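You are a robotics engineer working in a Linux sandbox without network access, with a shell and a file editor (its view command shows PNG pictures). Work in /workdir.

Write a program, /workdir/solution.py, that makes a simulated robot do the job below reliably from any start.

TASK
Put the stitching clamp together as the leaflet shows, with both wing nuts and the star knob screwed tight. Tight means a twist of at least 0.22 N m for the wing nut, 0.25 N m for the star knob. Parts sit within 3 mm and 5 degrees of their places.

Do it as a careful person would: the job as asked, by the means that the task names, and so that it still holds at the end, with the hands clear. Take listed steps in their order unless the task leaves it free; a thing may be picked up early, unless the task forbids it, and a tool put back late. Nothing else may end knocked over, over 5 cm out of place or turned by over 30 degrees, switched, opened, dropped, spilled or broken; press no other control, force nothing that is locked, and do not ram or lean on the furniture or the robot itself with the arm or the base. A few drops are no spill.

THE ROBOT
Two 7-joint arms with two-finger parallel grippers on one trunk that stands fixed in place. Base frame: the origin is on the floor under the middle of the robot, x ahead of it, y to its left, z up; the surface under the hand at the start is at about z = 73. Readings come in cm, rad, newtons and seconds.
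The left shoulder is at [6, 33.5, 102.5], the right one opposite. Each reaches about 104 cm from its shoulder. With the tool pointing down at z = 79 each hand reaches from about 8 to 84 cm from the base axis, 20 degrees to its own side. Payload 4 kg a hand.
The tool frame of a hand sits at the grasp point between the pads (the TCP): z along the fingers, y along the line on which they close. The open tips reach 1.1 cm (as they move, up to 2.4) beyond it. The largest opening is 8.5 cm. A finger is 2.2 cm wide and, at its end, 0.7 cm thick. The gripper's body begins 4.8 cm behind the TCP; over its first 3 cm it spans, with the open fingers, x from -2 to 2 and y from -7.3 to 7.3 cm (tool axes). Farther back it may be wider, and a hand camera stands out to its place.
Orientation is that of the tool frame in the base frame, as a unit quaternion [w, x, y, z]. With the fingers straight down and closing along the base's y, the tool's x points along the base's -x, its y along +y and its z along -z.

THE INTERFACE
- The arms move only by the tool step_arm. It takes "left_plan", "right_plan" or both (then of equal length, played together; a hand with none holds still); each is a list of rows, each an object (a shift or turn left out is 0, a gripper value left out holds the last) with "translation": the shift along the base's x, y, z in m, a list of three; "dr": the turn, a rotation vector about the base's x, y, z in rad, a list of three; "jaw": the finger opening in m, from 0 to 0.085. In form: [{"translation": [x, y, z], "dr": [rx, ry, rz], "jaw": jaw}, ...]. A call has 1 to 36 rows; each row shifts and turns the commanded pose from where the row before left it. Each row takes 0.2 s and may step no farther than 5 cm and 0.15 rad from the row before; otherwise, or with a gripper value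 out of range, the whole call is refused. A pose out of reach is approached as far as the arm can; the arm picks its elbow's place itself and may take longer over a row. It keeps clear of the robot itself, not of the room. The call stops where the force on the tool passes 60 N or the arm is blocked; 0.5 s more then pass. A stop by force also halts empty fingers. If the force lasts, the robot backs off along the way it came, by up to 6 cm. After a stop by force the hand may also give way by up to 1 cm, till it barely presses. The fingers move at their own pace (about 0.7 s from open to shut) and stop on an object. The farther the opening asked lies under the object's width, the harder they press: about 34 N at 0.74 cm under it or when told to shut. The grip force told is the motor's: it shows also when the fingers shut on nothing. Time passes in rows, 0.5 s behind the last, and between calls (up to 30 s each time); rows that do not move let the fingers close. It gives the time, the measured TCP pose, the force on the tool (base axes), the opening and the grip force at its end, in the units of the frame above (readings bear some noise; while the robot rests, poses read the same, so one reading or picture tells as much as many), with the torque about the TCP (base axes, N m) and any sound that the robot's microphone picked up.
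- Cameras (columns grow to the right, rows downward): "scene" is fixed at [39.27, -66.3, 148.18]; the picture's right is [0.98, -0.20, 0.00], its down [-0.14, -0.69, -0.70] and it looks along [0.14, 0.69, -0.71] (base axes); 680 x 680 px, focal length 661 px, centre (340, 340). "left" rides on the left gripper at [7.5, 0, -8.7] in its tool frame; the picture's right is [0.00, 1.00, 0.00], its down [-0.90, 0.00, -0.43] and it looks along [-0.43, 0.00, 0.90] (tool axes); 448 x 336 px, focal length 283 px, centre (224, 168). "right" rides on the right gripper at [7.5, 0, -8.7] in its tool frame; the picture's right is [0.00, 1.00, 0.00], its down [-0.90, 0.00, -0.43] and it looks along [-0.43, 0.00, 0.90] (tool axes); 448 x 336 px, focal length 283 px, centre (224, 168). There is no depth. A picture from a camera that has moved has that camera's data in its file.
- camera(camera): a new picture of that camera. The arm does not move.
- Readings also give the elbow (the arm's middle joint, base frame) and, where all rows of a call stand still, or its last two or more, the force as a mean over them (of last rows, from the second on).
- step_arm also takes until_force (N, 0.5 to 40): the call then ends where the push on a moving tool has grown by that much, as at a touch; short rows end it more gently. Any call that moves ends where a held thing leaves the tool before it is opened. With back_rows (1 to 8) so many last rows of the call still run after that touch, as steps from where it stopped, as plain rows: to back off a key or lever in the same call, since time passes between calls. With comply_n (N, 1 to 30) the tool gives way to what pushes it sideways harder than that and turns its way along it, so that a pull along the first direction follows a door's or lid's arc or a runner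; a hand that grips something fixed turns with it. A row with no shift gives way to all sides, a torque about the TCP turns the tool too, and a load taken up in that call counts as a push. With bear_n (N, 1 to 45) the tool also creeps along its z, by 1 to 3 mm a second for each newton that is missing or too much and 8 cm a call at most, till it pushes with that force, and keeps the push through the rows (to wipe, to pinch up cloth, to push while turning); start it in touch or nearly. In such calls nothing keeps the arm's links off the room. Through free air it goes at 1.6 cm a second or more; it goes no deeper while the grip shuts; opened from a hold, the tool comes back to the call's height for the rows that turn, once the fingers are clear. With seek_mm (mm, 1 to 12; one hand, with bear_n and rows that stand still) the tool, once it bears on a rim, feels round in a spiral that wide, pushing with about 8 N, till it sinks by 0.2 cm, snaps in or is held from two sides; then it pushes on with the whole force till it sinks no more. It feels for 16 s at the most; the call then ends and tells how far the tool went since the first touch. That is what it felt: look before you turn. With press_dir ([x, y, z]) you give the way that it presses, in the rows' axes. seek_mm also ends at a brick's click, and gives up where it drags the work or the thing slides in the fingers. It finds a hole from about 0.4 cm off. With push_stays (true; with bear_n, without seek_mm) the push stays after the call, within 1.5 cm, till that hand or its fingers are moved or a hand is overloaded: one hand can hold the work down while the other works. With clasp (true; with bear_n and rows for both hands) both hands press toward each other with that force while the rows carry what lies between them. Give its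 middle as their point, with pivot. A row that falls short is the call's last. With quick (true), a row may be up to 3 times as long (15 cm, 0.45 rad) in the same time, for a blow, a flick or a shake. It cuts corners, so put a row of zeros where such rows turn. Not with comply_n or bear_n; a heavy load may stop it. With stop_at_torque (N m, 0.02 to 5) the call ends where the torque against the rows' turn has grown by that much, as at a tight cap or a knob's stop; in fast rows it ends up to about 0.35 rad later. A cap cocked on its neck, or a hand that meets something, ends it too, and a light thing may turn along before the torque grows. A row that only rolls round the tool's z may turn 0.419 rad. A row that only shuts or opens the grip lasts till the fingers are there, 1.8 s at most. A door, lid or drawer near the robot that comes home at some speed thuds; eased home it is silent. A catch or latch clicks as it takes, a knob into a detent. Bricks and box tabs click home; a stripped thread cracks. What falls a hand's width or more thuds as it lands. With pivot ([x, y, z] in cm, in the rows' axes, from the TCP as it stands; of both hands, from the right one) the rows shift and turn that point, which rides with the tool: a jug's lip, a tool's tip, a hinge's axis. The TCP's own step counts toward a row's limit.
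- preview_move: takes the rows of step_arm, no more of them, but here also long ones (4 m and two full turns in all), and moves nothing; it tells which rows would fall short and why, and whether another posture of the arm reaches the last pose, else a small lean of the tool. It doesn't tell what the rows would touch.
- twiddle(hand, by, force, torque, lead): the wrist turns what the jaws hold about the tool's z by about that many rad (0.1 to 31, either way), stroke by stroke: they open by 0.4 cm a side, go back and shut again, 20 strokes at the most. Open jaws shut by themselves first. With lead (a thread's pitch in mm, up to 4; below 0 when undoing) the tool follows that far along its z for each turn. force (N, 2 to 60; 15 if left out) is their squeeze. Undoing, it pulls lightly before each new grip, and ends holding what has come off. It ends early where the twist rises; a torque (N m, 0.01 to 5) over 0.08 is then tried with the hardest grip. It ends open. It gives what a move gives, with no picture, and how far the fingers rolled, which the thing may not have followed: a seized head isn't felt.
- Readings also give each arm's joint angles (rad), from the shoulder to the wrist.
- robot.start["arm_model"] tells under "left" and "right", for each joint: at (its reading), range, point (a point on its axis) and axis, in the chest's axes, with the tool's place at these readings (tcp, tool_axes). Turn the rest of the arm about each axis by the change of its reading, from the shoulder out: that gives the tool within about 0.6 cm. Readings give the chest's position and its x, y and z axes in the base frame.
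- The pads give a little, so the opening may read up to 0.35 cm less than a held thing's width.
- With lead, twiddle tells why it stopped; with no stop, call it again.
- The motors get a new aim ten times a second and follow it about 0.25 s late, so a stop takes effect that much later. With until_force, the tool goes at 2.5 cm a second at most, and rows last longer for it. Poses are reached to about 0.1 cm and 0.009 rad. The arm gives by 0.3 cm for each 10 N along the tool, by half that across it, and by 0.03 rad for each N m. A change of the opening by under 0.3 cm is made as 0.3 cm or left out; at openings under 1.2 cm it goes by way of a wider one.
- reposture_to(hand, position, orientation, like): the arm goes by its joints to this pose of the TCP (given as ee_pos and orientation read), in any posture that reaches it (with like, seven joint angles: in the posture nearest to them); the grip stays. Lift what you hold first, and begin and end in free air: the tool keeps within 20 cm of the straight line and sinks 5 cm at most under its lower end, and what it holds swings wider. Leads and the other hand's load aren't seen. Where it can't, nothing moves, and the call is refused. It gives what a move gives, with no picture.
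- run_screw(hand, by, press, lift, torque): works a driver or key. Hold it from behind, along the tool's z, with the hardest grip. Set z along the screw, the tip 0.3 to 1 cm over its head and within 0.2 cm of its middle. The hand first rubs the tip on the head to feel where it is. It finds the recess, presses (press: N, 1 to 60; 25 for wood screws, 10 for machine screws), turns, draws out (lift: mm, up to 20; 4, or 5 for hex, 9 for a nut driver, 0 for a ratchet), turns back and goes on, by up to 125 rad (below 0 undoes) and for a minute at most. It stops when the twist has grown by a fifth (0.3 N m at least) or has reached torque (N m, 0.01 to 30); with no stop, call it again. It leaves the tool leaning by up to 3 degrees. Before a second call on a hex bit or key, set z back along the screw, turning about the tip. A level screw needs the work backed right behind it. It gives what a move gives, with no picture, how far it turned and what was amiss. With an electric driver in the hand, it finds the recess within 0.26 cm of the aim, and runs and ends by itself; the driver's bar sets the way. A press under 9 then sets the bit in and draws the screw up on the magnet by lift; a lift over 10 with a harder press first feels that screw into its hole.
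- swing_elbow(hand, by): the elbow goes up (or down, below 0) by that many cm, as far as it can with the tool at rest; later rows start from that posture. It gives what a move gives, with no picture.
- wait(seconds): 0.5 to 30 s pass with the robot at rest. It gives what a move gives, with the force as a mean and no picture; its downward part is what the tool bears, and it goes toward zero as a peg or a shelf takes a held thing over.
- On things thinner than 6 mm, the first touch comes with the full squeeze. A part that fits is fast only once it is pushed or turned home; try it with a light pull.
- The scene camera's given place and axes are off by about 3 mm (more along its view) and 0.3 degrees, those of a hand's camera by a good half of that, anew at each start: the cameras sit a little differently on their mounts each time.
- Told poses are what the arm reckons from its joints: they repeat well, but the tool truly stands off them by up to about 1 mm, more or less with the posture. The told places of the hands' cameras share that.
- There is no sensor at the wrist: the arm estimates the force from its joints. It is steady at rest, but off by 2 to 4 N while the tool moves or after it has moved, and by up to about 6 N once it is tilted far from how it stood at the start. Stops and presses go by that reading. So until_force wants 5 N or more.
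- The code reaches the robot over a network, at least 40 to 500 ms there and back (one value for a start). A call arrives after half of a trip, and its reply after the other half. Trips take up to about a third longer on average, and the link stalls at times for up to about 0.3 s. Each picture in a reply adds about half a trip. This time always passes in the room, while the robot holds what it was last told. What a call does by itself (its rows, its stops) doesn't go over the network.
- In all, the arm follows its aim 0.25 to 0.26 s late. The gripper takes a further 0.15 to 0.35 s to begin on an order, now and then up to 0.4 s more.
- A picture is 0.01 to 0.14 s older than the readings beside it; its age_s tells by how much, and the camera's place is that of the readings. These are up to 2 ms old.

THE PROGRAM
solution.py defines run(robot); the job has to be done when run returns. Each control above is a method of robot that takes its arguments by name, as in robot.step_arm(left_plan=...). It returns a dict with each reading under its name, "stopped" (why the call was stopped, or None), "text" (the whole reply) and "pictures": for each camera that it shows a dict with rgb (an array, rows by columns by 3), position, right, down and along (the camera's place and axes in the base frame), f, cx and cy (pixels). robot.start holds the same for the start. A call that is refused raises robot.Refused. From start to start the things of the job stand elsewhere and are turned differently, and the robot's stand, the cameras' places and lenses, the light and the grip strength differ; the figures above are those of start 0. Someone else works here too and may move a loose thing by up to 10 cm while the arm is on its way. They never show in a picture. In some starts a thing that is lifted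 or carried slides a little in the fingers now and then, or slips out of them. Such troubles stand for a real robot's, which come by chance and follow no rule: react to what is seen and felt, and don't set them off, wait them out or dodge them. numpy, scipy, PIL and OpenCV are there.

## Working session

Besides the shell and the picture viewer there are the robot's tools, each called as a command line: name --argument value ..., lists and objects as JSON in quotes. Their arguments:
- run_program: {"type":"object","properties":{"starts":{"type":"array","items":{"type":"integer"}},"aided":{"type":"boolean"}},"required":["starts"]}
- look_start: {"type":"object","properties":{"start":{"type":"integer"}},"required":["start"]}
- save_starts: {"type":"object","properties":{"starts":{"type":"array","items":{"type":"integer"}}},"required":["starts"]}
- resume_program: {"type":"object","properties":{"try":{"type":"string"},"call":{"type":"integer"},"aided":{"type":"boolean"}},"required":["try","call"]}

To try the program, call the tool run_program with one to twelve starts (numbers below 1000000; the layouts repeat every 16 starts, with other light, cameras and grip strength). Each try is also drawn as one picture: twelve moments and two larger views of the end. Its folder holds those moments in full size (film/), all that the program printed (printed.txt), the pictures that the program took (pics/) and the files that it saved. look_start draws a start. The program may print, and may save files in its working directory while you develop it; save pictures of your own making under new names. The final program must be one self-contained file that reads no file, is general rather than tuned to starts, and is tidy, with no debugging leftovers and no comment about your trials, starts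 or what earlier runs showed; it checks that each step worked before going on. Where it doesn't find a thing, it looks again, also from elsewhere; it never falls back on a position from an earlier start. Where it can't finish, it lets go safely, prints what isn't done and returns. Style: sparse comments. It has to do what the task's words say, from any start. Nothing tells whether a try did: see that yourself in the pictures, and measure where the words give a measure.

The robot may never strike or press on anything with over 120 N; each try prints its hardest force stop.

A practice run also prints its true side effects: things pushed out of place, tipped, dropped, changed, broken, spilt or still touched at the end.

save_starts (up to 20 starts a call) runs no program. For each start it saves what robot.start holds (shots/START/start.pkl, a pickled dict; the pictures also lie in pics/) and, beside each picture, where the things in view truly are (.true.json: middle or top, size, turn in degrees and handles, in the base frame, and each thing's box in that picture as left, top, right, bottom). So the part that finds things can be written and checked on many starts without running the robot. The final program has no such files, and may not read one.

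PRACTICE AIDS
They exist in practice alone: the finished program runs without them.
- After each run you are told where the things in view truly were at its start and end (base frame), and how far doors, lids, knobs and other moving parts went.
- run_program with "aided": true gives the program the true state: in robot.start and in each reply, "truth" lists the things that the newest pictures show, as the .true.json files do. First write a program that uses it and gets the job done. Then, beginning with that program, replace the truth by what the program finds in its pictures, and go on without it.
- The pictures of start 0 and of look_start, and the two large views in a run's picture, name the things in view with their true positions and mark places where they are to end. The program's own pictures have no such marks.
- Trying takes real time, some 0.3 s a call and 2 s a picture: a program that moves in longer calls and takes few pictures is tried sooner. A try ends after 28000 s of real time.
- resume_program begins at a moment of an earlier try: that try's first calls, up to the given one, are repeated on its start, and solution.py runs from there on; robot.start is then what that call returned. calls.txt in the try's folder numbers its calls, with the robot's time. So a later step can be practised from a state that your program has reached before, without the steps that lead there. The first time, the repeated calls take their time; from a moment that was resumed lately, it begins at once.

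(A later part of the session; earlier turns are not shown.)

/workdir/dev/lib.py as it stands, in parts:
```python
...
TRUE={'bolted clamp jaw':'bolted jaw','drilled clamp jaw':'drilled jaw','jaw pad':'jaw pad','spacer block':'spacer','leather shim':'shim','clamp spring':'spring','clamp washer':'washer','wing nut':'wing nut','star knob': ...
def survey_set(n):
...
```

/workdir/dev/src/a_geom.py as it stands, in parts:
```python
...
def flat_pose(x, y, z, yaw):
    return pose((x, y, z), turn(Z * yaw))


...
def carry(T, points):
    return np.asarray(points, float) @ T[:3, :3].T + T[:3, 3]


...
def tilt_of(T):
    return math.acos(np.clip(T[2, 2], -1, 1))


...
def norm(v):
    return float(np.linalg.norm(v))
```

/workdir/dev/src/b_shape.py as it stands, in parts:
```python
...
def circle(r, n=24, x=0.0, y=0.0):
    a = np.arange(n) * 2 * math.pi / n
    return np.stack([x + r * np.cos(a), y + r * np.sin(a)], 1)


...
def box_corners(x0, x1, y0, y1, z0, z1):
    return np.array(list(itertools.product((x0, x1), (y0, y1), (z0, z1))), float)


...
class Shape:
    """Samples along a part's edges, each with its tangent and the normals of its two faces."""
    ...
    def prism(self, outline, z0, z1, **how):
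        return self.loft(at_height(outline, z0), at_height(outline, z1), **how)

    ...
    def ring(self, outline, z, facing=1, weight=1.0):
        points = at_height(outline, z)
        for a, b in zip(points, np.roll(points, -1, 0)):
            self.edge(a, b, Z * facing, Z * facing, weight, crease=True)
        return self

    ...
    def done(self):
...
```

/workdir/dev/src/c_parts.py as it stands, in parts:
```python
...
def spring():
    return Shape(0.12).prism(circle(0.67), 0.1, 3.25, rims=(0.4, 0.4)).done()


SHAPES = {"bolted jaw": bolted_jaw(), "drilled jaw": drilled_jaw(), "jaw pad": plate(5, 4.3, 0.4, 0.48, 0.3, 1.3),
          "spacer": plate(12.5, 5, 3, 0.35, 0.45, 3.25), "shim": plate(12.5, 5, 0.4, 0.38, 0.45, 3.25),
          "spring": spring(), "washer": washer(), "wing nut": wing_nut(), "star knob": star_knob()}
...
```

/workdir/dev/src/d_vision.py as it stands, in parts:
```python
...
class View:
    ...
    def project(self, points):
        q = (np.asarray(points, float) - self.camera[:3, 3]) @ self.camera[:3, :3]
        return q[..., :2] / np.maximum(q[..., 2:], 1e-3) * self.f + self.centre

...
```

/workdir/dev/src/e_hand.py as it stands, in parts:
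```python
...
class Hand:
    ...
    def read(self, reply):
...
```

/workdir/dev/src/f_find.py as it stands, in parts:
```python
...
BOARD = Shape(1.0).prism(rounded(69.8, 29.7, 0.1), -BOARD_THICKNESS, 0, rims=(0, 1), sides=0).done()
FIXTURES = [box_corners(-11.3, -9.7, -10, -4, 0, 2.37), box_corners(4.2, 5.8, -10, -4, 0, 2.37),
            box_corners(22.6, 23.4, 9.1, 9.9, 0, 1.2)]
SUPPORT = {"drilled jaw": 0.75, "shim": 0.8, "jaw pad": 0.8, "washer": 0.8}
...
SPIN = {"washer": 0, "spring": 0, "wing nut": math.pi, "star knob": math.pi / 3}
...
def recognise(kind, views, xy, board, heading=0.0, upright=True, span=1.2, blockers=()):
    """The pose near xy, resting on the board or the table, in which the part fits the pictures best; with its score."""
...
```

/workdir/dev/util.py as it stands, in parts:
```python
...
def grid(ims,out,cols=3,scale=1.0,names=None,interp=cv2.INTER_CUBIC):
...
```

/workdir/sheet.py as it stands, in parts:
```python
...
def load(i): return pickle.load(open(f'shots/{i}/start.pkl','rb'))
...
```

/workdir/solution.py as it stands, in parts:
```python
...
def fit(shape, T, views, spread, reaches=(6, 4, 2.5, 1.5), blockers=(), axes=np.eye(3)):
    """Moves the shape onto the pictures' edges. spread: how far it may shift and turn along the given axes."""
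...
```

```bash
cd /workdir/dev; cat e6.py e8.py e9.py off7.py off8.py util.py
```

```text
def down(p,yaw): return pose(p,turn(Z*yaw)@DOWN)
FLAT=[.3,.3,.3,.01,.01,.1]
def run(robot):
    H={n:Hand(robot,n) for n in('left','right')}; L,R=H['left'],H['right']
    T=truth(robot.start['truth']); base=T['bolted jaw'][0]; dj=T['drilled jaw'][0]
    def park(h): h.move(down([h.aim[0,3],h.aim[1,3],max(h.aim[2,3],95)],h.heading(h.aim)[1]),down([28,h.side*52,98],h.side*1.57))
    R.move(down([base[0,3]-6,base[1,3]-25,105],-1.57)); R.look(); T2=truth(R.last_look['truth'])
    for k in T2:
        if len(T2[k])>len(T.get(k,[])): T[k]=T2[k]
    park(R)
    def pick(h,kind,Tp,gyaw,width,tipz,gx=0):
        sh=SHAPES[kind]; top=sh.hull[:,2].max()
        G=pose([gx,0,tipz+finger_reach(width)],turn(Z*gyaw)@DOWN)
        g=Tp@G; hi=pose([g[0,3],g[1,3],87],g[:3,:3]); op=min(8.5,width+2.0)
        h.move(shifted(hi,hi[:3,1]*5+hi[:3,0]*1),opening=op,rest=1); a=h.look()
        h.move(hi,shifted(g,Z*(top-tipz+2.5)),rest=1); b=h.look()
        Tp,s=fit(sh,Tp,[a,b],[.3,.3,.02 if kind=='spring' else .3,.003,.003,.1]); log('found',kind,P(Tp),s)
        Tp=flat_pose(*Tp[:3,3],yaw_of(Tp))
        g=Tp@G
        h.move(shifted(g,Z*(top-tipz+.5))); h.move(g,pace=1,rest=1,until_force=10)
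        h.grip(0,1); held=inverse(h.tool)@Tp; held[1,3]=0
        log('held expected',P(held),h.opening)
        h.move(shifted(h.aim,Z*1),pace=.5)
        h.move(pose([*h.aim[:2,3],h.aim[2,3]-Tp[2,3]+base[2,3]+BOLT_TOP+1.5+(1.7 if kind=='drilled jaw' else 0)],h.aim[:3,:3]),rest=1)
        return held
    def in_hand(kind,held,vs):
        out=[]
        for v in vs:
            Th,s=fit(SHAPES[kind],v.tool@held,[v],[.05,.02,.01,.005,.005,.03],axes=v.tool[:3,:3],reaches=(3,2,1.5)); out.append(inverse(v.tool)@Th); log('  held',P(out[-1]),round(s,2))
        return out[-1]
    placed=[]
    def assembly():
        s=Shape(1).add(SHAPES['bolted jaw'],np.eye(4))
        for k,S in placed: s.add(SHAPES[k],S,0.3)
        return s.done()
    def feel(h,entry):
        h.shift(Z*(entry-.55-h.tool[2,3]),pace=.12,until_force=5)
        touch=h.tool[2,3]; log('  touch depth',round(entry-touch,2))
        if entry-touch>.2: return True
        at=np.zeros(3); a=0
        for k,r in enumerate((.12,.18,.24,.3)):
            rows=[]
            for i in range(10):
                a+=math.pi/5; to=np.array([r*math.cos(a),r*math.sin(a),-.2]); rows.append((to-at,np.zeros(3))); at=to
            h.play(rows); log('  circle',r,'sank',round(touch-h.tool[2,3],2))
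            if touch-h.tool[2,3]>.11:
                h.shift((h.tool[:3,3]-h.aim[:3,3])*[1,1,0]); return True
        return False
    def place(h,kind,held,seat,entry,off=(0,0),release=True):
        nonlocal base
        g=base@seat@inverse(held); hi=pose([g[0,3],g[1,3],h.aim[2,3]],g[:3,:3]); vs=[]
        s0=1 if (h.aim[:3,3]-hi[:3,3])@hi[:3,1]>0 else -1
        big=kind in('spacer','shim','drilled jaw')
        for sd in(s0,-s0):
            h.move(shifted(hi,hi[:3,1]*sd*(5.5 if big else 4)+hi[:3,0]*(1 if big else -2.5)),rest=1); vs.append(h.look())
        held=in_hand(kind,held,vs)
        for v in vs: v.fingers=v.fingers+moved_solids(SHAPES[kind].solids,v.tool@held)
        A=assembly()
        for v in vs:
            b,s=fit(A,base,[v],[.3,.3,.2,.002,.002,.02]); log('  single',P(b),round(s,2))
        base,s=fit(A,base,vs,[.3,.3,.2,.002,.002,.02]); log('base',P(base),s)
        base=flat_pose(*base[:3,3],yaw_of(base))
        g=base@seat@inverse(held); up=entry-seat[2,3]
        h.move(pose([g[0,3],g[1,3],h.aim[2,3]],g[:3,:3]))
        log('seat z',g[2,3],'entry z',g[2,3]+up)
        o=base[:3,0]*off[0]+base[:3,1]*off[1]
        h.home_in(shifted(g,Z*(up+.3)+o),held[:3,3])
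        if not release: return g
        ok=feel(h,g[2,3]+up)
        log('FEEL',kind,off,ok,'side',(base[:3,:2].T@(h.tool[:3,3]-g[:3,3])).round(2))
        h.shift(Z*(g[2,3]-.3-h.tool[2,3]),pace=.4,until_force=10)
        log('left to go',round(h.tool[2,3]-g[2,3],2),'side',(base[:3,:2].T@(h.tool[:3,3]-g[:3,3])).round(2)); h.look()
        h.grip(h.opening+1.5,0); h.move(shifted(h.aim,Z*(up+4)),rest=1); v=h.look()
        Tq,s=fit(SHAPES[kind],base@seat,[v],[.2,.2,.2,.03,.03,.05]); log('PLACED',kind,P(inverse(base@seat)@Tq),s)
        placed.append((kind,seat))
    hp=math.pi/2
    held=pick(L,'jaw pad',T['jaw pad'][0],hp*2,4.3,0.0); place(L,'jaw pad',held,flat_pose(15,0,2.98,hp),PINS_TOP)
    sp=T['spacer'][0]; sp=flat_pose(*sp[:3,3],wrapped(yaw_of(sp)-math.pi,math.pi)+math.pi)
    held=pick(L,'spacer',sp,0,5,1.0); place(L,'spacer',held,flat_pose(-7.5,0,1.76,math.pi),BOLT_TOP)
    held=pick(L,'shim',T['shim'][0],math.pi,5,-0.2); place(L,'shim',held,flat_pose(-7.5,0,4.76,0),BOLT_TOP,(.1,-.08))
    park(L)
    sp=flat_pose(*T['spring'][0][:3,3],-hp)
    held=pick(R,'spring',sp,0,1.35,1.4); place(R,'spring',held,flat_pose(4.75,0,1.76,0),BOLT_TOP)
    held=pick(R,'drilled jaw',dj,0,5,0.1,gx=-1); place(R,'drilled jaw',held,flat_pose(1.75,0,5.16,0),BOLT_TOP)
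    for i in range(3):
        held=pick(R,'washer',T['washer'][i],0,2.4,-0.3); place(R,'washer',held,flat_pose(BOLTS[i],0,6.94,0),BOLT_TOP,(0,.12) if i==1 else (0,0))
    nt=T['wing nut'][0]; nt=flat_pose(*nt[:3,3],wrapped(yaw_of(nt)+hp,math.pi)-hp)
    held=pick(R,'wing nut',nt,0,1.5,0.25); g=place(R,'wing nut',held,flat_pose(BOLTS[1],0,7.14,1.0),BOLT_TOP,release=False)
    h=R; entry=g[2,3]+1.03
    def tr():
        h.look(); log('TRUTH',[(t['name'][:6],t['centre'],t['yaw'],t['foot_top_z']) for t in h.last_look['truth'] if t['name'] in('wing nut','bolted clamp jaw')])
    def roll(a,dz,**k):
        n=math.ceil(abs(a)/.41); return h.play([(Z*dz/n,Z*a/n)]*n,**k)
    h.shift(Z*(entry-.55-h.tool[2,3]),pace=.12,until_force=5); log('NUT touch depth',entry-h.tool[2,3]); tr()
    h.shift(-Z*.15); roll(-3.6,-.07,stop_at_torque=.2); log('depth',entry-h.tool[2,3]); tr()
    h.shift(Z*.6,pace=.1,until_force=5); log('PULL depth',entry-h.tool[2,3]); tr()
    log('real',time.time()-T0)

def down(p,yaw): return pose(p,turn(Z*yaw)@DOWN)
def run(robot):
    H={n:Hand(robot,n) for n in('left','right')}; L,R=H['left'],H['right']
    things={}
    def note(ts):
        for t in ts: things[(t['name'],round(t['centre'][0]),round(t['centre'][1]))]=t
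    def look(h,tag):
        v=h.look(); note(h.last_look['truth']); tags.append(tag); return v
    tags=[]
    note(robot.start['truth'])
    board=[t for t in things.values() if 'work board' in t['name']][0]; bx,by=board['centre'][:2]
    def park(h): h.move(down([h.aim[0,3],h.aim[1,3],max(h.aim[2,3],95)],h.heading(h.aim)[1]),down([28,h.side*52,98],h.side*1.57))
    def overhead(h,x,y,z):
        Rt=turn(X*-h.side*0.4445)@turn(Z*h.side*math.pi/2)@DOWN
        return pose(np.array([x,y,z])-Rt@MOUNT[:3,3],Rt)
    park(R)
    for h in (L,R):
        h.move(overhead(h,44,h.side*18,118),rest=1); look(h,'high')
        for y,dx in ((7,-3),(21,4),(35,-3)):
            h.move(overhead(h,bx+dx,by+h.side*y,104),rest=1); look(h,'survey')
        park(h)
    for h in (L,R):
        for t in list(things.values()):
            if t['name'] in('wing nut','star knob','clamp spring','spacer block'):
                x,y=t['centre'][:2]
                near=min((L,R),key=lambda g:norm(g.shoulder[:2]-(x,y)))
                if near is not h: continue
                g=down([x,y,86],h.side*1.57)
                h.move(pose([*h.aim[:2,3],max(h.aim[2,3],88)],h.aim[:3,:3]),shifted(g,X*-5.5+Z*2),shifted(g,X*-5.5),rest=1); look(h,(t['name'],x,y))
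                h.move(shifted(g,X*(5.5 if x<bx+12 and x<62 else 1)),rest=1); look(h,(t['name'],x,y))
        park(h)
    pickle.dump(dict(things=list(things.values()),tags=tags,mounts={n:h.mount for n,h in H.items()},start={k:v for k,v in robot.start.items()}),open('meta.pkl','wb'))
    log('real',time.time()-T0)

def down(p,yaw): return pose(p,turn(Z*yaw)@DOWN)
FLAT=[.3,.3,.3,.01,.01,.1]
def run(robot):
    H={}
    for n,(m,o,sh) in {'left': ([[-0.00131, -0.9027, -0.43026, 7.42058], [1.0, -0.00203, 0.00121, 0.05282], [-0.00197, -0.43026, 0.9027, -8.78493], [0.0, 0.0, 0.0, 1.0]], [0.1774, 0.0374, -0.095], [5.84, 33.51, 102.47]), 'right': ([[-0.00089, -0.90283, -0.42999, 7.49136], [1.0, -0.00165, 0.00139, -0.0643], [-0.00197, -0.42999, 0.90283, -8.74966], [0.0, 0.0, 0.0, 1.0]], [0.08, 0.1298, 0.0701], [5.98, -33.54, 102.47])}.items():
        h=H[n]=Hand.__new__(Hand); h.robot,h.name,h.side=robot,n,1 if n=='left' else -1
        h.read(robot.start); h.aim=h.tool; h.mount,h.camera_offset,h.shoulder=map(np.array,(m,o,sh))
    L,R=H['left'],H['right']; base=flat_pose(51.26,6.22,74.56,math.radians(-91))

    base=flat_pose(51.2,6.2,74.56,math.radians(-91.4))
    def tr():
        h.look(); log('TRUTH',[(t['name'][:6],t['centre'],t['yaw']) for t in h.last_look['truth'] if t['name'] in('wing nut','bolted clamp jaw','star knob') and t['centre'][2]>77])
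    def roll(a,dz=0,step=.41):
        n=math.ceil(abs(a)/step); return [(Z*dz/n,Z*a/n)]*n
    def tail(): log('   TEXT',h.reply['text'][h.reply['text'].find('chest axes')+70:][:300])
    R.grip(4.6,0); R.shift(Z*6)
    Rt=turn(base[:3,1]*0.7*1)@turn(Z*yaw_of(base))@DOWN
    log(Rt)
    hold=pose(carry(base,[13.5,0,6.6]),Rt)
    R.move(pose([*hold[:2,3],90],R.aim[:3,:3]),opening=7); R.move(shifted(hold,Z*6)); R.look(); R.move(hold,pace=1,until_force=10); R.grip(4.8)
    h=L; at=carry(base,[BOLTS[1],0,7.14+2.4+.6]); g=down(at,math.pi)
    h.move(shifted(g,Z*8),opening=4.6); tr(); h.home_in(shifted(g,Z*3)); h.move(shifted(g,Z*.02),pace=1,until_force=10); h.grip(0); tr()
    for k in range(3):
        if k: h.play([(*STILL,4.6)]+roll(math.pi)+[(*STILL,0)])
        ok=h.play(roll(-math.pi,-.05),stop_at_torque=.55)
        log('stroke',k,h.stopped,h.torque,h.heading(h.tool)[1])
    done=False
    for j in range(2):
        h.play([(*STILL,4.6)]+roll(math.pi)+[(*STILL,0)])
        for k in range(24):
            h.play(roll(-math.pi/24)+[STILL]); log('step',j,k,h.torque,h.force,round(math.degrees(h.heading(h.tool)[1]),1),round(h.heading(h.tool)[1]-h.heading(h.aim)[1],4),h.opening,h.stopped); tail()
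            if k%3==0 or h.torque[2]>.3: tr()
            if abs(h.torque[2])>1.5 or h.opening>2.7 or h.stopped: done=True; break
        if done: break
    h.grip(4.6,2); log(h.torque); h.shift(Z*6); tr()
    log('real',time.time()-T0)
from lib import *
import time
cv2.setNumThreads(1)
for n in map(int,sys.argv[1:]) if sys.argv[1:] else range(16,32):
    V,tags,things,meta=survey_set(n); S=V[:8]; t0=time.time()
    B0,s0=find_board([View(p,told_camera(p)) for p in meta['start']['pictures'].values()])
    B,s=find_board(S); b=things['board'][0]
    print(f"{n} board {P(B0)} {s0:.2f} {P(B)} {s:.2f} true {b['centre'][:2]} {b['yaw']} {time.time()-t0:.1f}s"); t0=time.time()
    covers=[]
    for k in LOOKS:
        rs=find_large(k,S,B,covers); t=things[k][0]; T=rs[0][0]
        e=norm(carry(T,SHAPES[k].middle)[:2]-t['centre'][:2])
        print(f"   {k:12s} {P(T)} err {e:.2f} yaw {t['yaw']} tilt {t['tilt']}",[(round(r[1],2),round(r[2],1)) for r in rs],f'{time.time()-t0:.1f}s'); t0=time.time()
        covers+=bodies(k,T)
from lib import *
import time
cv2.setNumThreads(1)
ims=[]
for n in map(int,sys.argv[2:]):
    V,tags,things,meta=survey_set(n); S=V[:8]; t0=time.time()
    B,s=find_board(S); b=things['board'][0]
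    covers=[]
    for k in LOOKS:
        T=find_large(k,S,B,covers)[0]; covers+=bodies(k,T)
    F=find_leaflet(S,B,covers+[carry(B,BOARD.hull)]); covers+=[leaflet_corners(F)]+[carry(B,f) for f in FIXTURES[:2]]
    print(n,P(B),round(s,2),b['centre'],f'{time.time()-t0:.1f}s'); t0=time.time()
    sp=spots(S,B,covers)
    for st,x,y in sp:
        near=[(k,t['tilt']) for k in SPIN for t in things[k] if math.dist(t['centre'][:2],(x,y))<1.5]
        r={k:recognise(k,S,(x,y),B) for k in SPIN}
        print(f"   {st:.2f} {carry(inverse(B),[x,y,0])[:2].round(1)} {near}",' '.join(f"{k[-4:]} {v[1]:.2f}/{v[2]:.1f}" for k,v in r.items()))
    for k in SPIN:
        for t in things[k]:
            d=min(math.dist(t['centre'][:2],p[1:]) for p in sp)
            if d>.8: print('   MISS',k,round(d,1))
    print(f'   {time.time()-t0:.1f}s')
import pickle,numpy as np,cv2
np.set_printoptions(precision=3,suppress=True,linewidth=200)
def grid(ims,out,cols=3,scale=1.0,names=None,interp=cv2.INTER_CUBIC):
    ims=[cv2.resize(np.ascontiguousarray(i),None,fx=scale,fy=scale,interpolation=interp if scale>=1 else cv2.INTER_AREA) for i in ims]
    ims=[np.dstack([i]*3) if i.ndim==2 else i for i in ims]
    H=max(i.shape[0] for i in ims);W=max(i.shape[1] for i in ims)
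    rows=(len(ims)+cols-1)//cols
    M=np.zeros((rows*H,cols*W,3),np.uint8)
    for k,im in enumerate(ims):
        if names: cv2.putText(im,str(names[k]),(3,12),0,0.42,(255,255,0),1)
        M[k//cols*H:k//cols*H+im.shape[0],k%cols*W:k%cols*W+im.shape[1]]=im
    cv2.imwrite(out,M[...,::-1])
def proj(pic,P):
    d=np.asarray(P,float)-pic['position']; z=d@pic['along']
    return np.stack([pic['f']*(d@pic['right'])/z+pic['cx']-0.5,pic['f']*(d@pic['down'])/z+pic['cy']-0.5],-1)
def rect(pic,o,eu,ev,ur,vr,ppc=40,ticks=True):
    u=np.arange(ur[0],ur[1],1/ppc); v=np.arange(vr[1],vr[0],-1/ppc)
    P=np.array(o,float)+u[None,:,None]*np.array(eu,float)+v[:,None,None]*np.array(ev,float)
    m=proj(pic,P).astype(np.float32)
    im=cv2.remap(pic['rgb'],m[...,0],m[...,1],cv2.INTER_CUBIC)
    if ticks:
        for a in range(int(np.ceil(ur[0])),int(ur[1])+1):
            x=int((a-ur[0])*ppc); 
            cv2.putText(im,str(a),(x+1,im.shape[0]-3),0,0.35,(255,255,0),1)
            for b in range(int(np.ceil(vr[0])),int(vr[1])+1):
                y=int((vr[1]-b)*ppc); cv2.circle(im,(x,y),1,(255,0,255),-1)
        for b in range(int(np.ceil(vr[0])),int(vr[1])+1):
            cv2.putText(im,str(b),(2,int((vr[1]-b)*ppc)),0,0.35,(255,255,0),1)
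    return im
```

View /workdir/start0/pics/000_scene.png

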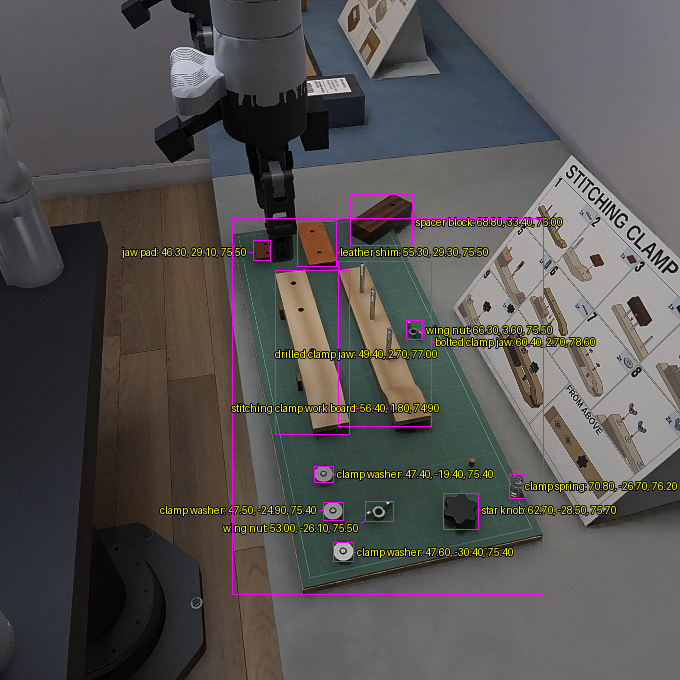

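```bash
cd /workdir/dev; export OMP_NUM_THREADS=1 OPENBLAS_NUM_THREADS=1; cat > off9.py <<'EOF'
from lib import *
for n in range(16,32):
    folder=glob.glob(f'/workdir/runs/0[01][09]_start{n}')[0]
    meta=pickle.load(open(folder+'/meta.pkl','rb'))
    things={}
    for t in meta['things']: things.setdefault(TRUE[t['name']],[]).append(t)
    b=things['board'][0]
    s=f"{n%16:2d} board {b['centre'][:2]} {b['yaw']} "
    for k in ('bolted jaw','spacer','spring','wing nut','star knob','leaflet'):
        for t in things[k]:
            s+=f"| {k[:3]} {t['centre'][0]:.0f},{t['centre'][1]:.0f} z{t['foot_top_z'][0]} "+(f"y{t['yaw']:.0f} " if k in('bolted jaw','spacer','leaflet') else '')+(f"T{t['tilt']} " if t['tilt']>3 and k!='leaflet' else '')
    print(s)
    print('     q', np.round(meta['start']['left_joint angles'],1), np.round(meta['start']['right_joint angles'],1), meta['start']['left_ee_pos'], meta['start']['right_ee_pos'])
print(meta['start']['arm_model'])
print(things['wing nut'][0])
EOF
python3 off9.py
```

```text
 0 board [56.4, 1.8] -89.0 | bol 60,3 z74.5 y-89 | spa 69,33 z74.5 y36 | spr 71,-27 z74.5 | win 66,4 z74.5 | win 53,-26 z74.5 | sta 63,-28 z74.5 | lea 86,-11 z73.0 y-86 
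     q [-0.3  0.6 -0.9  1.5  0.4  1.3  2.5] [ 0.2  0.3 -0.5  1.3  0.2  1.5  2.5] [50.58, 19.87, 100.55] [44.46, -11.72, 109.84]
 1 board [47.9, 4.1] -91.0 | bol 52,5 z74.5 y-91 | spa 57,32 z74.5 y-89 | spr 36,-2 z74.5 | win 43,-25 z74.5 | win 47,2 z74.5 | sta 54,-33 z72.2 T46 | lea 77,-3 z73.0 y-90 
     q [-0.   0.2 -0.5  1.5  0.1  1.5  2.7] [-0.5  0.5 -1.1  1.5  0.5  1.4  2.5] [41.97, 18.82, 110.1] [48.8, -23.9, 103.17]
 2 board [42.5, -0.4] -90.0 | bol 46,0 z74.5 y-90 | spa 55,31 z74.5 y157 | spr 48,-23 z74.5 | win 41,-28 z74.5 | win 30,-37 z73.0 | sta 56,-25 z74.5 | lea 72,-3 z73.0 y-93 
     q [ 0.1  0.4 -0.6  1.4  0.2  1.4  2.4] [-0.4  0.6 -1.2  1.4  0.5  1.5  2.4] [44.6, 11.17, 104.84] [49.38, -22.79, 104.25]
 3 board [51.1, 6.6] -90.0 | bol 54,5 z74.5 y91 | spa 68,40 z73.0 y-105 T16 | spr 55,-25 z74.5 | win 66,-19 z74.5 | win 64,3 z74.5 | sta 49,-25 z74.5 | lea 84,6 z73.0 y-93 
     q [-0.   0.4 -0.4  1.4  0.1  1.4  2.8] [-0.2  0.3 -0.8  1.4  0.2  1.5  2.5] [49.38, 22.79, 104.97] [42.81, -16.61, 109.82]
 4 board [47.3, 5.6] -91.0 | bol 51,6 z74.5 y-91 | spa 60,34 z74.5 y-76 | spr 33,-23 z74.5 | win 43,-26 z74.5 | win 32,-8 z74.5 | sta 59,-6 z74.5 | lea 78,-2 z73.0 y-91 
     q [-0.2  0.5 -0.8  1.4  0.3  1.4  2.6] [-0.4  0.5 -1.   1.4  0.4  1.5  2.5] [50.09, 21.14, 105.89] [49.38, -22.72, 105.8]
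 5 board [47.5, -5.6] -89.0 | bol 52,-5 z74.5 y-89 | spa 57,25 z74.5 y-6 | spr 61,-10 z74.5 | win 31,-6 z72.3 T31 | win 61,-22 z74.5 | sta 47,-32 z74.5 | lea 75,-7 z73.0 y-90 
     q [-0.   0.6 -0.7  1.3  0.4  1.4  2.4] [-0.3  0.3 -0.9  1.5  0.2  1.5  2.6] [52.58, 13.66, 101.41] [41.73, -19.36, 110.33]
 6 board [42.5, 9.6] -90.0 | bol 46,10 z74.5 y-90 | spa 60,40 z73.0 y88 T20 | spr 38,-22 z74.5 | win 25,4 z72.5 T120 | win 39,-26 z73.0 | sta 49,-21 z74.5 | lea 72,1 z73.0 y-94 
     q [ 0.7  0.3  1.2  1.6 -0.3  1.4 -2.6] [0.8 0.3 0.  1.4 0.  1.4 2.4] [44.21, 39.81, 105.62] [37.52, -3.02, 107.81]
 7 board [46.7, 3.8] -89.0 | bol 51,5 z74.5 y-89 | spa 59,38 z74.5 y-109 | spr 51,-29 z74.5 | win 53,-20 z74.5 | win 58,-5 z74.5 | sta 58,-14 z74.5 | lea 76,6 z73.0 y-88 
     q [-0.1  0.5 -0.7  1.4  0.3  1.4  2.5] [-0.4  0.3 -1.   1.5  0.3  1.5  2.5] [51.23, 18.07, 103.32] [41.74, -19.33, 108.36]
 8 board [36.2, -1.5] -90.0 | bol 45,-0 z74.5 y92 | spa 48,32 z74.5 y-42 | spr 22,-23 z74.5 | win 49,-21 z74.5 | win 36,-18 z74.5 | sta 47,-27 z74.5 | lea 66,-9 z73.0 y-99 
     q [-0.3  0.3 -1.   1.5  0.3  1.4  2.5] [-0.7  0.5 -1.3  1.4  0.5  1.6  2.5] [42.32, 17.98, 106.36] [46.51, -28.14, 108.87]
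 9 board [37.5, -10.4] -90.0 | bol 44,-9 z74.5 y85 | spa 50,23 z74.5 y14 | spr 50,-43 z74.5 | win 32,-35 z74.5 | win 45,-30 z74.5 | sta 34,-40 z74.5 | lea 64,-22 z73.0 y-91 
     q [ 0.4  0.5 -0.3  1.4  0.1  1.3  2.4] [ 0.1  0.3  0.7  1.5 -0.2  1.4 -2.5] [45.68, 5.18, 99.17] [45.35, -50.9, 105.07]
10 board [57.4, -0.1] -89.0 | bol 61,1 z74.5 y-89 | spa 73,33 z73.0 y-34 T13 | spr 41,-13 z72.8 T90 | win 71,-5 z74.5 | win 44,-36 z73.0 | sta 62,-33 z74.5 | lea 86,-3 z73.0 y-88 
     q [-0.1  0.2 -0.6  1.4  0.1  1.5  2.6] [-0.2  0.5 -0.7  1.4  0.3  1.4  2.6] [42.05, 18.57, 110.87] [50.89, -19.03, 103.79]
11 board [42.6, -9.8] -89.0 | bol 46,-9 z74.5 y-89 | spa 54,25 z74.5 y35 | spr 47,-30 z74.5 | win 26,-35 z73.0 | win 56,-12 z74.5 | sta 56,-18 z74.5 | lea 71,-14 z73.0 y-94 
     q [ 0.7  0.4 -0.1  1.5  0.   1.2  2.3] [ 2.1 -0.7  1.3  1.6  0.6  1.7  2.4] [37.56, 1.26, 100.36] [42.32, -34.14, 108.24]
12 board [52.5, -5.4] -90.0 | bol 64,-10 z74.5 y94 | spa 66,26 z74.5 y139 | spr 40,-15 z74.5 | win 54,-25 z74.5 | win 57,-41 z73.0 | sta 36,-28 z71.5 T47 | lea 82,-10 z73.0 y-96 
     q [ 0.4  0.4 -0.3  1.3  0.1  1.5  2.5] [-0.8  0.6 -1.5  1.6  0.6  1.5  2.4] [45.35, 7.46, 107.47] [45.37, -29.79, 104.79]
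13 board [46.8, 9.7] -93.0 | bol 51,10 z74.5 y-93 | spa 62,43 z74.5 y-100 | spr 44,-8 z74.5 | win 60,-13 z74.5 | win 32,-5 z74.5 | sta 61,-26 z71.6 T63 | lea 78,11 z73.0 y-81 
     q [ 0.8  0.2  1.   1.6 -0.2  1.4 -2.9] [ 0.3  0.4 -0.3  1.3  0.1  1.5  2.5] [44.23, 31.61, 107.41] [45.11, -8.7, 109.02]
14 board [47.0, 1.9] -89.0 | bol 51,3 z74.5 y-89 | spa 60,33 z74.5 y-135 | spr 52,-29 z74.5 | win 59,-2 z74.5 | win 49,-20 z74.5 | sta 62,-32 z74.5 | lea 77,-3 z73.0 y-85 
     q [-0.   0.2 -0.5  1.5  0.1  1.4  2.6] [-0.   0.5 -0.7  1.3  0.3  1.4  2.5] [42.27, 18.1, 107.5] [51.97, -15.85, 101.4]
15 board [51.8, -0.8] -88.0 | bol 65,0 z74.5 y90 | spa 55,8 z74.5 y90 | spr 60,-26 z74.5 | win 57,-10 z74.5 | win 48,-33 z74.5 | sta 61,-33 z74.5 | lea 80,-9 z73.0 y-88 
     q [-0.1  0.5 -0.6  1.4  0.3  1.3  2.6] [-0.   0.3 -0.7  1.4  0.2  1.4  2.5] [50.76, 19.46, 101.75] [43.69, -14.4, 107.75]
{'left': {'at': [-0.09983, 0.47525, -0.61994, 1.42454, 0.27768, 1.32942, 2.6077], 'range': [[-3.05433, 3.05433], [-2.19911, 2.19911], [-3.05433, 3.05433], [0.03491, 2.53073], [-3.05433, 3.05433], [-2.04204, 2.04204], [-3.05433, 3.05433]], 'point': [[6.0, 33.0, -12.84], [5.95, 33.53, 0.0], [15.46, 35.13, 18.71], [24.76, 35.54, 37.58], [41.91, 24.7, 32.77], [50.76, 19.45, 30.24], [50.76, 19.44, 13.5]], 'axis': [[0.0, 0.0, -1.0], [-0.0997, 0.995, 0.0], [0.4553, 0.0456, 0.8892], [0.4329, 0.8614, -0.2659], [0.8361, -0.4939, -0.2389], [0.5087, 0.861, 0.0003], [0.0003, 0.0002, -1.0]], 'slides': [False, False, False, False, False, False, False], 'tcp': [50.76, 19.44, -0.71], 'tool_axes': [[-1.0, -0.0002, -0.0003], [-0.0002, 1.0, 0.0002], [0.0003, 0.0002, -1.0]]}, 'right': {'at': [-0.03264, 0.3358, -0.69551, 1.43169, 0.21345, 1.45037, 2.47854], 'range': [[-3.05433, 3.05433], [-2.19911, 2.19911], [-3.05433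, 3.05433], [0.03491, 2.53073], [-3.05433, 3.05433], [-2.04204, 2.04204], [-3.05433, 3.05433]], 'point': [[6.0, -33.0, -12.84], [5.98, -33.54, 0.0], [12.89, -34.4, 19.86], [19.45, -34.12, 39.86], [35.42, -20.92, 37.5], [43.71, -14.45, 36.23], [43.7, -14.42, 19.49]], 'axis': [[0.0, 0.0, 1.0], [0.0326, 0.9995, 0.0], [-0.3294, 0.0107, -0.9441], [-0.5796, 0.7871, 0.2112], [-0.7839, -0.6093, 0.1196], [-0.6136, 0.7896, 0.0009], [0.0002, -0.001, 1.0]], 'slides': [False, False, False, False, False, False, False], 'tcp': [43.7, -14.41, 5.28], 'tool_axes': [[-1.0, 0.0024, 0.0002], [0.0024, 1.0, 0.001], [-0.0002, 0.001, -1.0]]}}
{'name': 'wing nut', 'centre': [56.9, -10.1, 75.5], 'size': [3.8, 1.5, 2.0], 'yaw': 164.0, 'tilt': 0, 'foot_top_z': [74.5, 76.5]}
```

```bash
cd /workdir/dev; export OMP_NUM_THREADS=1 OPENBLAS_NUM_THREADS=1; cat > off10.py <<'EOF'
from lib import *
ims=[];names=[]
for n in (16,17,19,20,21,24,26,28):
    V,tags,things,meta=survey_set(n)
    for v,t in zip(V,tags):
        if t[0]=='clamp spring':
            c=things['spring'][0]['centre']; u=v.project(c).astype(int)
            im=cv2.copyMakeBorder(v.rgb,50,50,50,50,0)[u[1]+10:u[1]+90,u[0]+10:u[0]+90]
            ims.append((255*(im/255.)**.75).astype('u1')); names.append(n)
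grid(ims,'/workdir/v/a.png',cols=4,scale=3.5,names=names)
EOF
python3 off10.py
```

```text
(no output)
```

View /workdir/v/a.png

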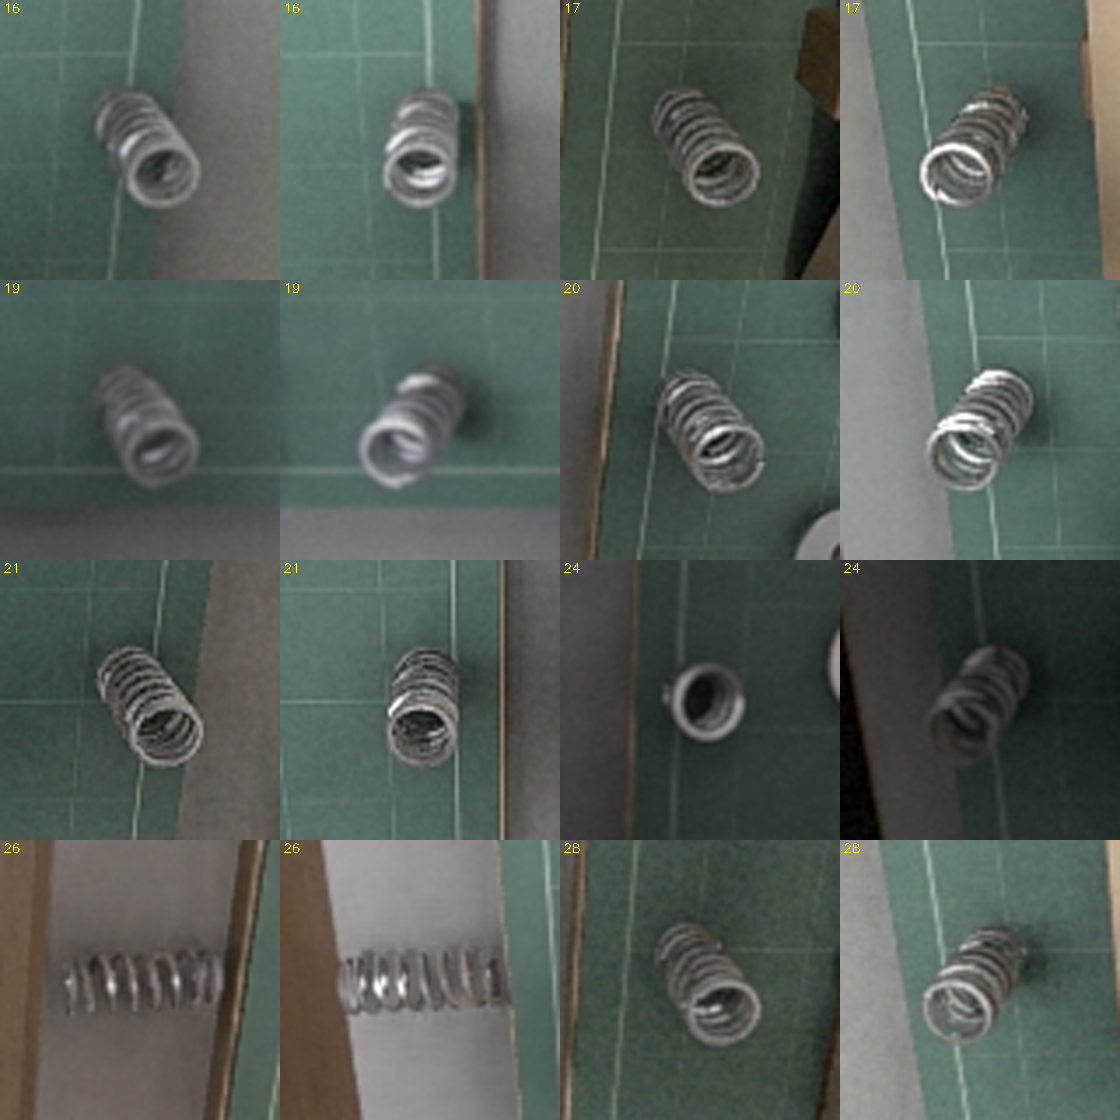

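```bash
cd /workdir/dev; export OMP_NUM_THREADS=1 OPENBLAS_NUM_THREADS=1; python3 - <<'EOF'
import re
p='src/c_parts.py'; s=open(p).read()
s=s.replace('''    return Shape(0.12).prism(circle(0.67), 0.1, 3.25, rims=(0.4, 0.4)).done()''','''    s = Shape(0.12).prism(circle(0.68), 0.05, 3.3, rims=(0.8, 0.8))
    return s.ring(circle(0.5), 3.3, 1, 0.6).ring(circle(0.5), 0.05, -1, 0.6).done()''')
s=s.replace("box_corners(22.6, 23.4, 9.1, 9.9, 0, 1.2)","box_corners(23.0, 24.0, 9.6, 10.6, 0, 1.2)")
open(p,'w').write(s)
p='src/f_find.py'; s=open(p).read()
s=s.replace("box_corners(22.6, 23.4, 9.1, 9.9, 0, 1.2)","box_corners(23.0, 24.0, 9.6, 10.6, 0, 1.2)")
open(p,'w').write(s)
EOF
cat > off11.py <<'EOF'
from lib import *
import time
cv2.setNumThreads(1)
rng=np.random.default_rng(0)
for n in map(int,sys.argv[1:]):
    V,tags,things,meta=survey_set(n); b=things['board'][0]
    B=flat_pose(*b['centre'][:2],74.5,math.radians(b['yaw']))
    B,_=fit(BOARD,B,V[:8],[1,1,0,0,0,.03])
    for k in ('spring','wing nut','star knob'):
        for t in things[k]:
            vs=[v for v,g in zip(V,tags) if isinstance(g,tuple) and math.dist(g[1:],t['centre'][:2])<.1]
            xy=np.array(t['centre'][:2])+rng.normal(0,.3,2); t0=time.time()
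            s=f"{n} {k[-4:]} T{t['tilt']:3d} |"
            for kk in SPIN:
                for up in (True,False):
                    if not up and (t['tilt']<3 and n%4): continue
                    T,sh,ev=recognise(kk,vs,xy,B,0,up)
                    if T is None: continue
                    s+=f" {kk[-4:]}{'' if up else '~'} {sh:.2f}/{ev:.1f}"
                    if kk==k: s+=f"(e{norm(carry(T,SHAPES[k].middle)[:2]-t['centre'][:2]):.2f}"+('' if up else f" T{math.degrees(tilt_of(T)):.0f}")+")"
            print(s,f'{time.time()-t0:.1f}s',flush=True)
EOF
python3 off11.py 16 17 18 19 20 21 22 23 > /tmp/o1.txt & python3 off11.py 24 25 26 27 28 29 30 31 > /tmp/o2.txt; wait; cat /tmp/o1.txt /tmp/o2.txt
```

```text
16 ring T  0 | sher 0.45/1.7 sher~ 0.62/3.2 ring 0.83/4.9(e0.03) ring~ 0.75/3.8(e0.41 T17)  nut 0.45/2.2  nut~ 0.51/2.5 knob 0.25/-1.2 knob~ 0.48/3.5 4.3s
16  nut T  0 | sher 0.32/0.3 sher~ 0.45/1.4 ring 0.32/0.2 ring~ 0.47/1.2  nut 0.80/7.3(e0.09)  nut~ 0.80/7.2(e0.09 T2) knob 0.24/-1.4 knob~ 0.31/0.2 4.0s
16  nut T  0 | sher 0.39/1.0 sher~ 0.47/1.7 ring 0.35/0.5 ring~ 0.46/1.8  nut 0.81/7.6(e0.06)  nut~ 0.81/7.7(e0.06 T2) knob 0.22/-1.8 knob~ 0.39/1.6 4.1s
16 knob T  0 | sher 0.26/-0.5 sher~ 0.55/1.7 ring 0.20/-1.0 ring~ 0.42/1.4  nut 0.34/0.6  nut~ 0.43/1.8 knob 0.78/10.6(e0.11) knob~ 0.79/10.8(e0.11 T2) 4.0s
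17 ring T  0 | sher 0.33/0.3 ring 0.79/4.9(e0.07)  nut 0.36/0.8 knob 0.22/-1.7 0.3s
17  nut T  0 | sher 0.41/1.2 ring 0.39/0.9  nut 0.79/7.2(e0.04) knob 0.26/-0.9 0.3s
17  nut T  0 | sher 0.28/-0.2 ring 0.29/-0.1  nut 0.78/7.0(e0.07) knob 0.18/-2.7 0.3s
17 knob T 46 | sher 0.33/0.4 sher~ 0.45/1.6 ring 0.37/0.7 ring~ 0.47/1.9  nut 0.32/0.3  nut~ 0.44/1.9 knob 0.33/0.8(e0.38) knob~ 0.48/3.5(e0.33 T79) 3.9s
18 ring T  0 | sher 0.44/1.6 ring 0.79/4.8(e0.01)  nut 0.44/2.2 knob 0.25/-1.1 0.3s
18  nut T  0 | sher 0.39/1.0 ring 0.37/0.7  nut 0.84/7.9(e0.06) knob 0.22/-1.7 0.3s
18  nut T  0 | sher 0.36/0.6 ring 0.36/0.6  nut 0.76/6.9(e0.02) knob 0.23/-1.6 0.3s
18 knob T  0 | sher 0.28/-0.2 ring 0.28/-0.1  nut 0.38/1.2 knob 0.81/11.2(e0.05) 0.3s
19 ring T  0 | sher 0.49/2.1 ring 0.72/4.1(e0.09)  nut 0.42/1.8 knob 0.22/-1.7 0.3s
19  nut T  0 | sher 0.33/0.3 ring 0.39/0.9  nut 0.77/7.0(e0.13) knob 0.29/-0.3 0.3s
19  nut T  0 | sher 0.38/0.8 ring 0.42/1.1  nut 0.82/7.6(e0.06) knob 0.27/-0.7 0.3s
19 knob T  0 | sher 0.23/-0.8 ring 0.17/-1.3  nut 0.31/0.1 knob 0.77/10.4(e0.09) 0.3s
20 ring T  0 | sher 0.45/1.6 sher~ 0.60/3.2 ring 0.78/4.7(e0.03) ring~ 0.60/3.1(e0.36 T15)  nut 0.47/2.5  nut~ 0.53/3.4 knob 0.24/-1.3 knob~ 0.41/2.0 4.7s
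20  nut T  0 | sher 0.40/1.2 sher~ 0.49/1.9 ring 0.37/0.7 ring~ 0.45/1.7  nut 0.79/7.3(e0.04)  nut~ 0.79/7.3(e0.04 T1) knob 0.27/-0.7 knob~ 0.45/2.6 4.4s
20  nut T  0 | sher 0.29/-0.1 sher~ 0.45/1.3 ring 0.40/0.9 ring~ 0.52/2.2  nut 0.75/6.6(e0.05)  nut~ 0.75/6.7(e0.05 T2) knob 0.26/-0.9 knob~ 0.41/2.2 4.8s
20 knob T  0 | sher 0.21/-1.0 sher~ 0.46/1.3 ring 0.22/-0.8 ring~ 0.40/1.0  nut 0.33/0.4  nut~ 0.42/1.6 knob 0.80/11.0(e0.03) knob~ 0.85/12.0(e0.02 T3) 4.3s
21 ring T  0 | sher 0.45/1.7 ring 0.85/5.2(e0.03)  nut 0.49/2.7 knob 0.22/-1.8 0.3s
21  nut T 31 | sher 0.31/0.1 sher~ 0.52/2.0 ring 0.28/-0.2 ring~ 0.45/1.8  nut 0.48/2.6(e0.06)  nut~ 0.71/5.8(e0.11 T29) knob 0.22/-1.8 knob~ 0.38/1.6 4.5s
21  nut T  0 | sher 0.40/1.1 ring 0.43/1.2  nut 0.81/7.5(e0.07) knob 0.26/-0.8 0.3s
21 knob T  0 | sher 0.28/-0.2 ring 0.26/-0.4  nut 0.34/0.6 knob 0.81/11.2(e0.05) 0.3s
22 ring T  0 | sher 0.47/2.0 ring 0.72/4.1(e0.02)  nut 0.42/1.7 knob 0.24/-1.3 0.3s
22  nut T120 | 0.0s
22  nut T  0 | sher 0.35/0.5 ring 0.40/0.9  nut 0.76/6.8(e0.04) knob 0.26/-0.9 0.3s
22 knob T  0 | sher 0.22/-0.9 ring 0.20/-1.0  nut 0.32/0.3 knob 0.78/10.6(e0.03) 0.3s
23 ring T  0 | sher 0.54/2.7 ring 0.83/5.2(e0.07)  nut 0.54/3.6 knob 0.26/-0.8 0.3s
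23  nut T  0 | sher 0.39/1.0 ring 0.45/1.4  nut 0.82/7.6(e0.03) knob 0.23/-1.5 0.3s
23  nut T  0 | sher 0.37/0.8 ring 0.36/0.6  nut 0.81/7.5(e0.04) knob 0.24/-1.2 0.3s
23 knob T  0 | sher 0.26/-0.4 ring 0.31/0.1  nut 0.32/0.4 knob 0.81/11.2(e0.11) 0.3s
24 ring T  0 | sher 0.37/0.8 sher~ 0.57/2.2 ring 0.69/3.3(e0.08) ring~ 0.58/2.7(e0.35 T13)  nut 0.41/1.6  nut~ 0.46/2.4 knob 0.22/-1.6 knob~ 0.43/2.6 4.4s
24  nut T  0 | sher 0.36/0.7 sher~ 0.52/2.2 ring 0.37/0.6 ring~ 0.46/1.7  nut 0.73/6.1(e0.09)  nut~ 0.71/6.0(e0.08 T6) knob 0.25/-1.2 knob~ 0.43/2.4 4.3s
24  nut T  0 | sher 0.27/-0.3 sher~ 0.54/1.7 ring 0.30/0.0 ring~ 0.39/1.0  nut 0.72/6.4(e0.04)  nut~ 0.73/6.4(e0.03 T1) knob 0.21/-1.9 knob~ 0.28/-0.4 4.1s
24 knob T  0 | sher 0.23/-0.8 sher~ 0.41/0.9 ring 0.20/-1.0 ring~ 0.34/0.5  nut 0.25/-0.7  nut~ 0.37/1.0 knob 0.65/7.8(e0.11) knob~ 0.69/8.6(e0.12 T3) 4.2s
25 ring T  0 | sher 0.42/1.4 ring 0.75/4.2(e0.02)  nut 0.40/1.4 knob 0.23/-1.5 0.3s
25  nut T  0 | sher 0.35/0.6 ring 0.33/0.3  nut 0.78/7.2(e0.04) knob 0.27/-0.8 0.3s
25  nut T  0 | sher 0.32/0.2 ring 0.32/0.2  nut 0.77/7.2(e0.07) knob 0.25/-1.1 0.3s
25 knob T  0 | sher 0.21/-1.1 ring 0.23/-0.7  nut 0.28/-0.3 knob 0.77/10.5(e0.07) 0.3s
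26 ring T 90 | sher 0.38/0.9 sher~ 0.53/2.2 ring 0.36/0.5(e0.94) ring~ 0.59/3.3(e0.22 T73)  nut 0.47/2.6  nut~ 0.54/3.5 knob 0.28/-0.4 knob~ 0.40/2.0 4.0s
26  nut T  0 | sher 0.38/0.9 ring 0.41/1.0  nut 0.82/7.5(e0.04) knob 0.24/-1.3 0.3s
26  nut T  0 | sher 0.39/1.0 ring 0.43/1.3  nut 0.79/7.3(e0.04) knob 0.20/-2.3 0.3s
26 knob T  0 | sher 0.29/-0.2 ring 0.25/-0.4  nut 0.38/1.2 knob 0.84/11.8(e0.03) 0.3s
27 ring T  0 | sher 0.44/1.6 ring 0.73/4.2(e0.08)  nut 0.39/1.3 knob 0.17/-2.8 0.3s
27  nut T  0 | sher 0.31/0.1 ring 0.31/0.1  nut 0.82/7.4(e0.04) knob 0.22/-1.8 0.3s
27  nut T  0 | sher 0.32/0.2 ring 0.38/0.7  nut 0.77/7.0(e0.04) knob 0.25/-1.0 0.3s
27 knob T  0 | sher 0.22/-0.9 ring 0.17/-1.3  nut 0.26/-0.6 knob 0.73/9.5(e0.06) 0.3s
28 ring T  0 | sher 0.30/0.0 sher~ 0.58/2.6 ring 0.78/4.6(e0.11) ring~ 0.63/3.3(e0.24 T9)  nut 0.40/1.5  nut~ 0.54/2.7 knob 0.22/-1.8 knob~ 0.32/0.4 4.3s
28  nut T  0 | sher 0.31/0.1 sher~ 0.44/1.4 ring 0.30/0.0 ring~ 0.42/1.1  nut 0.77/7.0(e0.14)  nut~ 0.77/7.0(e0.14 T2) knob 0.21/-2.0 knob~ 0.25/-0.9 4.3s
28  nut T  0 | sher 0.37/0.8 sher~ 0.53/2.1 ring 0.35/0.5 ring~ 0.50/2.0  nut 0.75/6.7(e0.07)  nut~ 0.75/6.7(e0.06 T2) knob 0.23/-1.5 knob~ 0.48/3.0 4.7s
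28 knob T 47 | sher 0.30/-0.0 sher~ 0.53/2.0 ring 0.30/-0.0 ring~ 0.40/1.2  nut 0.34/0.5  nut~ 0.35/0.7 knob 0.28/-0.5(e0.16) knob~ 0.67/7.7(e0.08 T48) 4.5s
29 ring T  0 | sher 0.46/1.8 ring 0.82/5.1(e0.08)  nut 0.44/2.1 knob 0.21/-2.0 0.3s
29  nut T  0 | sher 0.43/1.5 ring 0.43/1.2  nut 0.81/7.7(e0.04) knob 0.26/-0.9 0.3s
29  nut T  0 | sher 0.36/0.6 ring 0.46/1.5  nut 0.82/7.6(e0.10) knob 0.20/-2.1 0.3s
29 knob T 63 | sher 0.34/0.4 sher~ 0.54/1.8 ring 0.41/1.1 ring~ 0.54/2.4  nut 0.38/1.2  nut~ 0.48/2.5 knob 0.29/-0.2(e0.47) knob~ 0.78/9.4(e0.16 T64) 4.1s
30 ring T  0 | sher 0.47/1.9 ring 0.79/4.8(e0.04)  nut 0.43/1.9 knob 0.27/-0.8 0.3s
30  nut T  0 | sher 0.30/-0.1 ring 0.35/0.4  nut 0.80/7.2(e0.05) knob 0.25/-1.2 0.3s
30  nut T  0 | sher 0.38/0.9 ring 0.40/1.0  nut 0.82/7.6(e0.05) knob 0.23/-1.6 0.3s
30 knob T  0 | sher 0.25/-0.6 ring 0.32/0.1  nut 0.33/0.5 knob 0.81/11.2(e0.04) 0.3s
31 ring T  0 | sher 0.40/1.1 ring 0.72/4.1(e0.05)  nut 0.40/1.5 knob 0.17/-2.8 0.3s
31  nut T  0 | sher 0.32/0.3 ring 0.27/-0.3  nut 0.73/6.4(e0.04) knob 0.21/-2.1 0.3s
31  nut T  0 | sher 0.43/1.5 ring 0.33/0.3  nut 0.76/6.6(e0.04) knob 0.25/-1.2 0.3s
31 knob T  0 | sher 0.30/-0.1 ring 0.23/-0.7  nut 0.27/-0.5 knob 0.75/10.1(e0.04) 0.3s
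```

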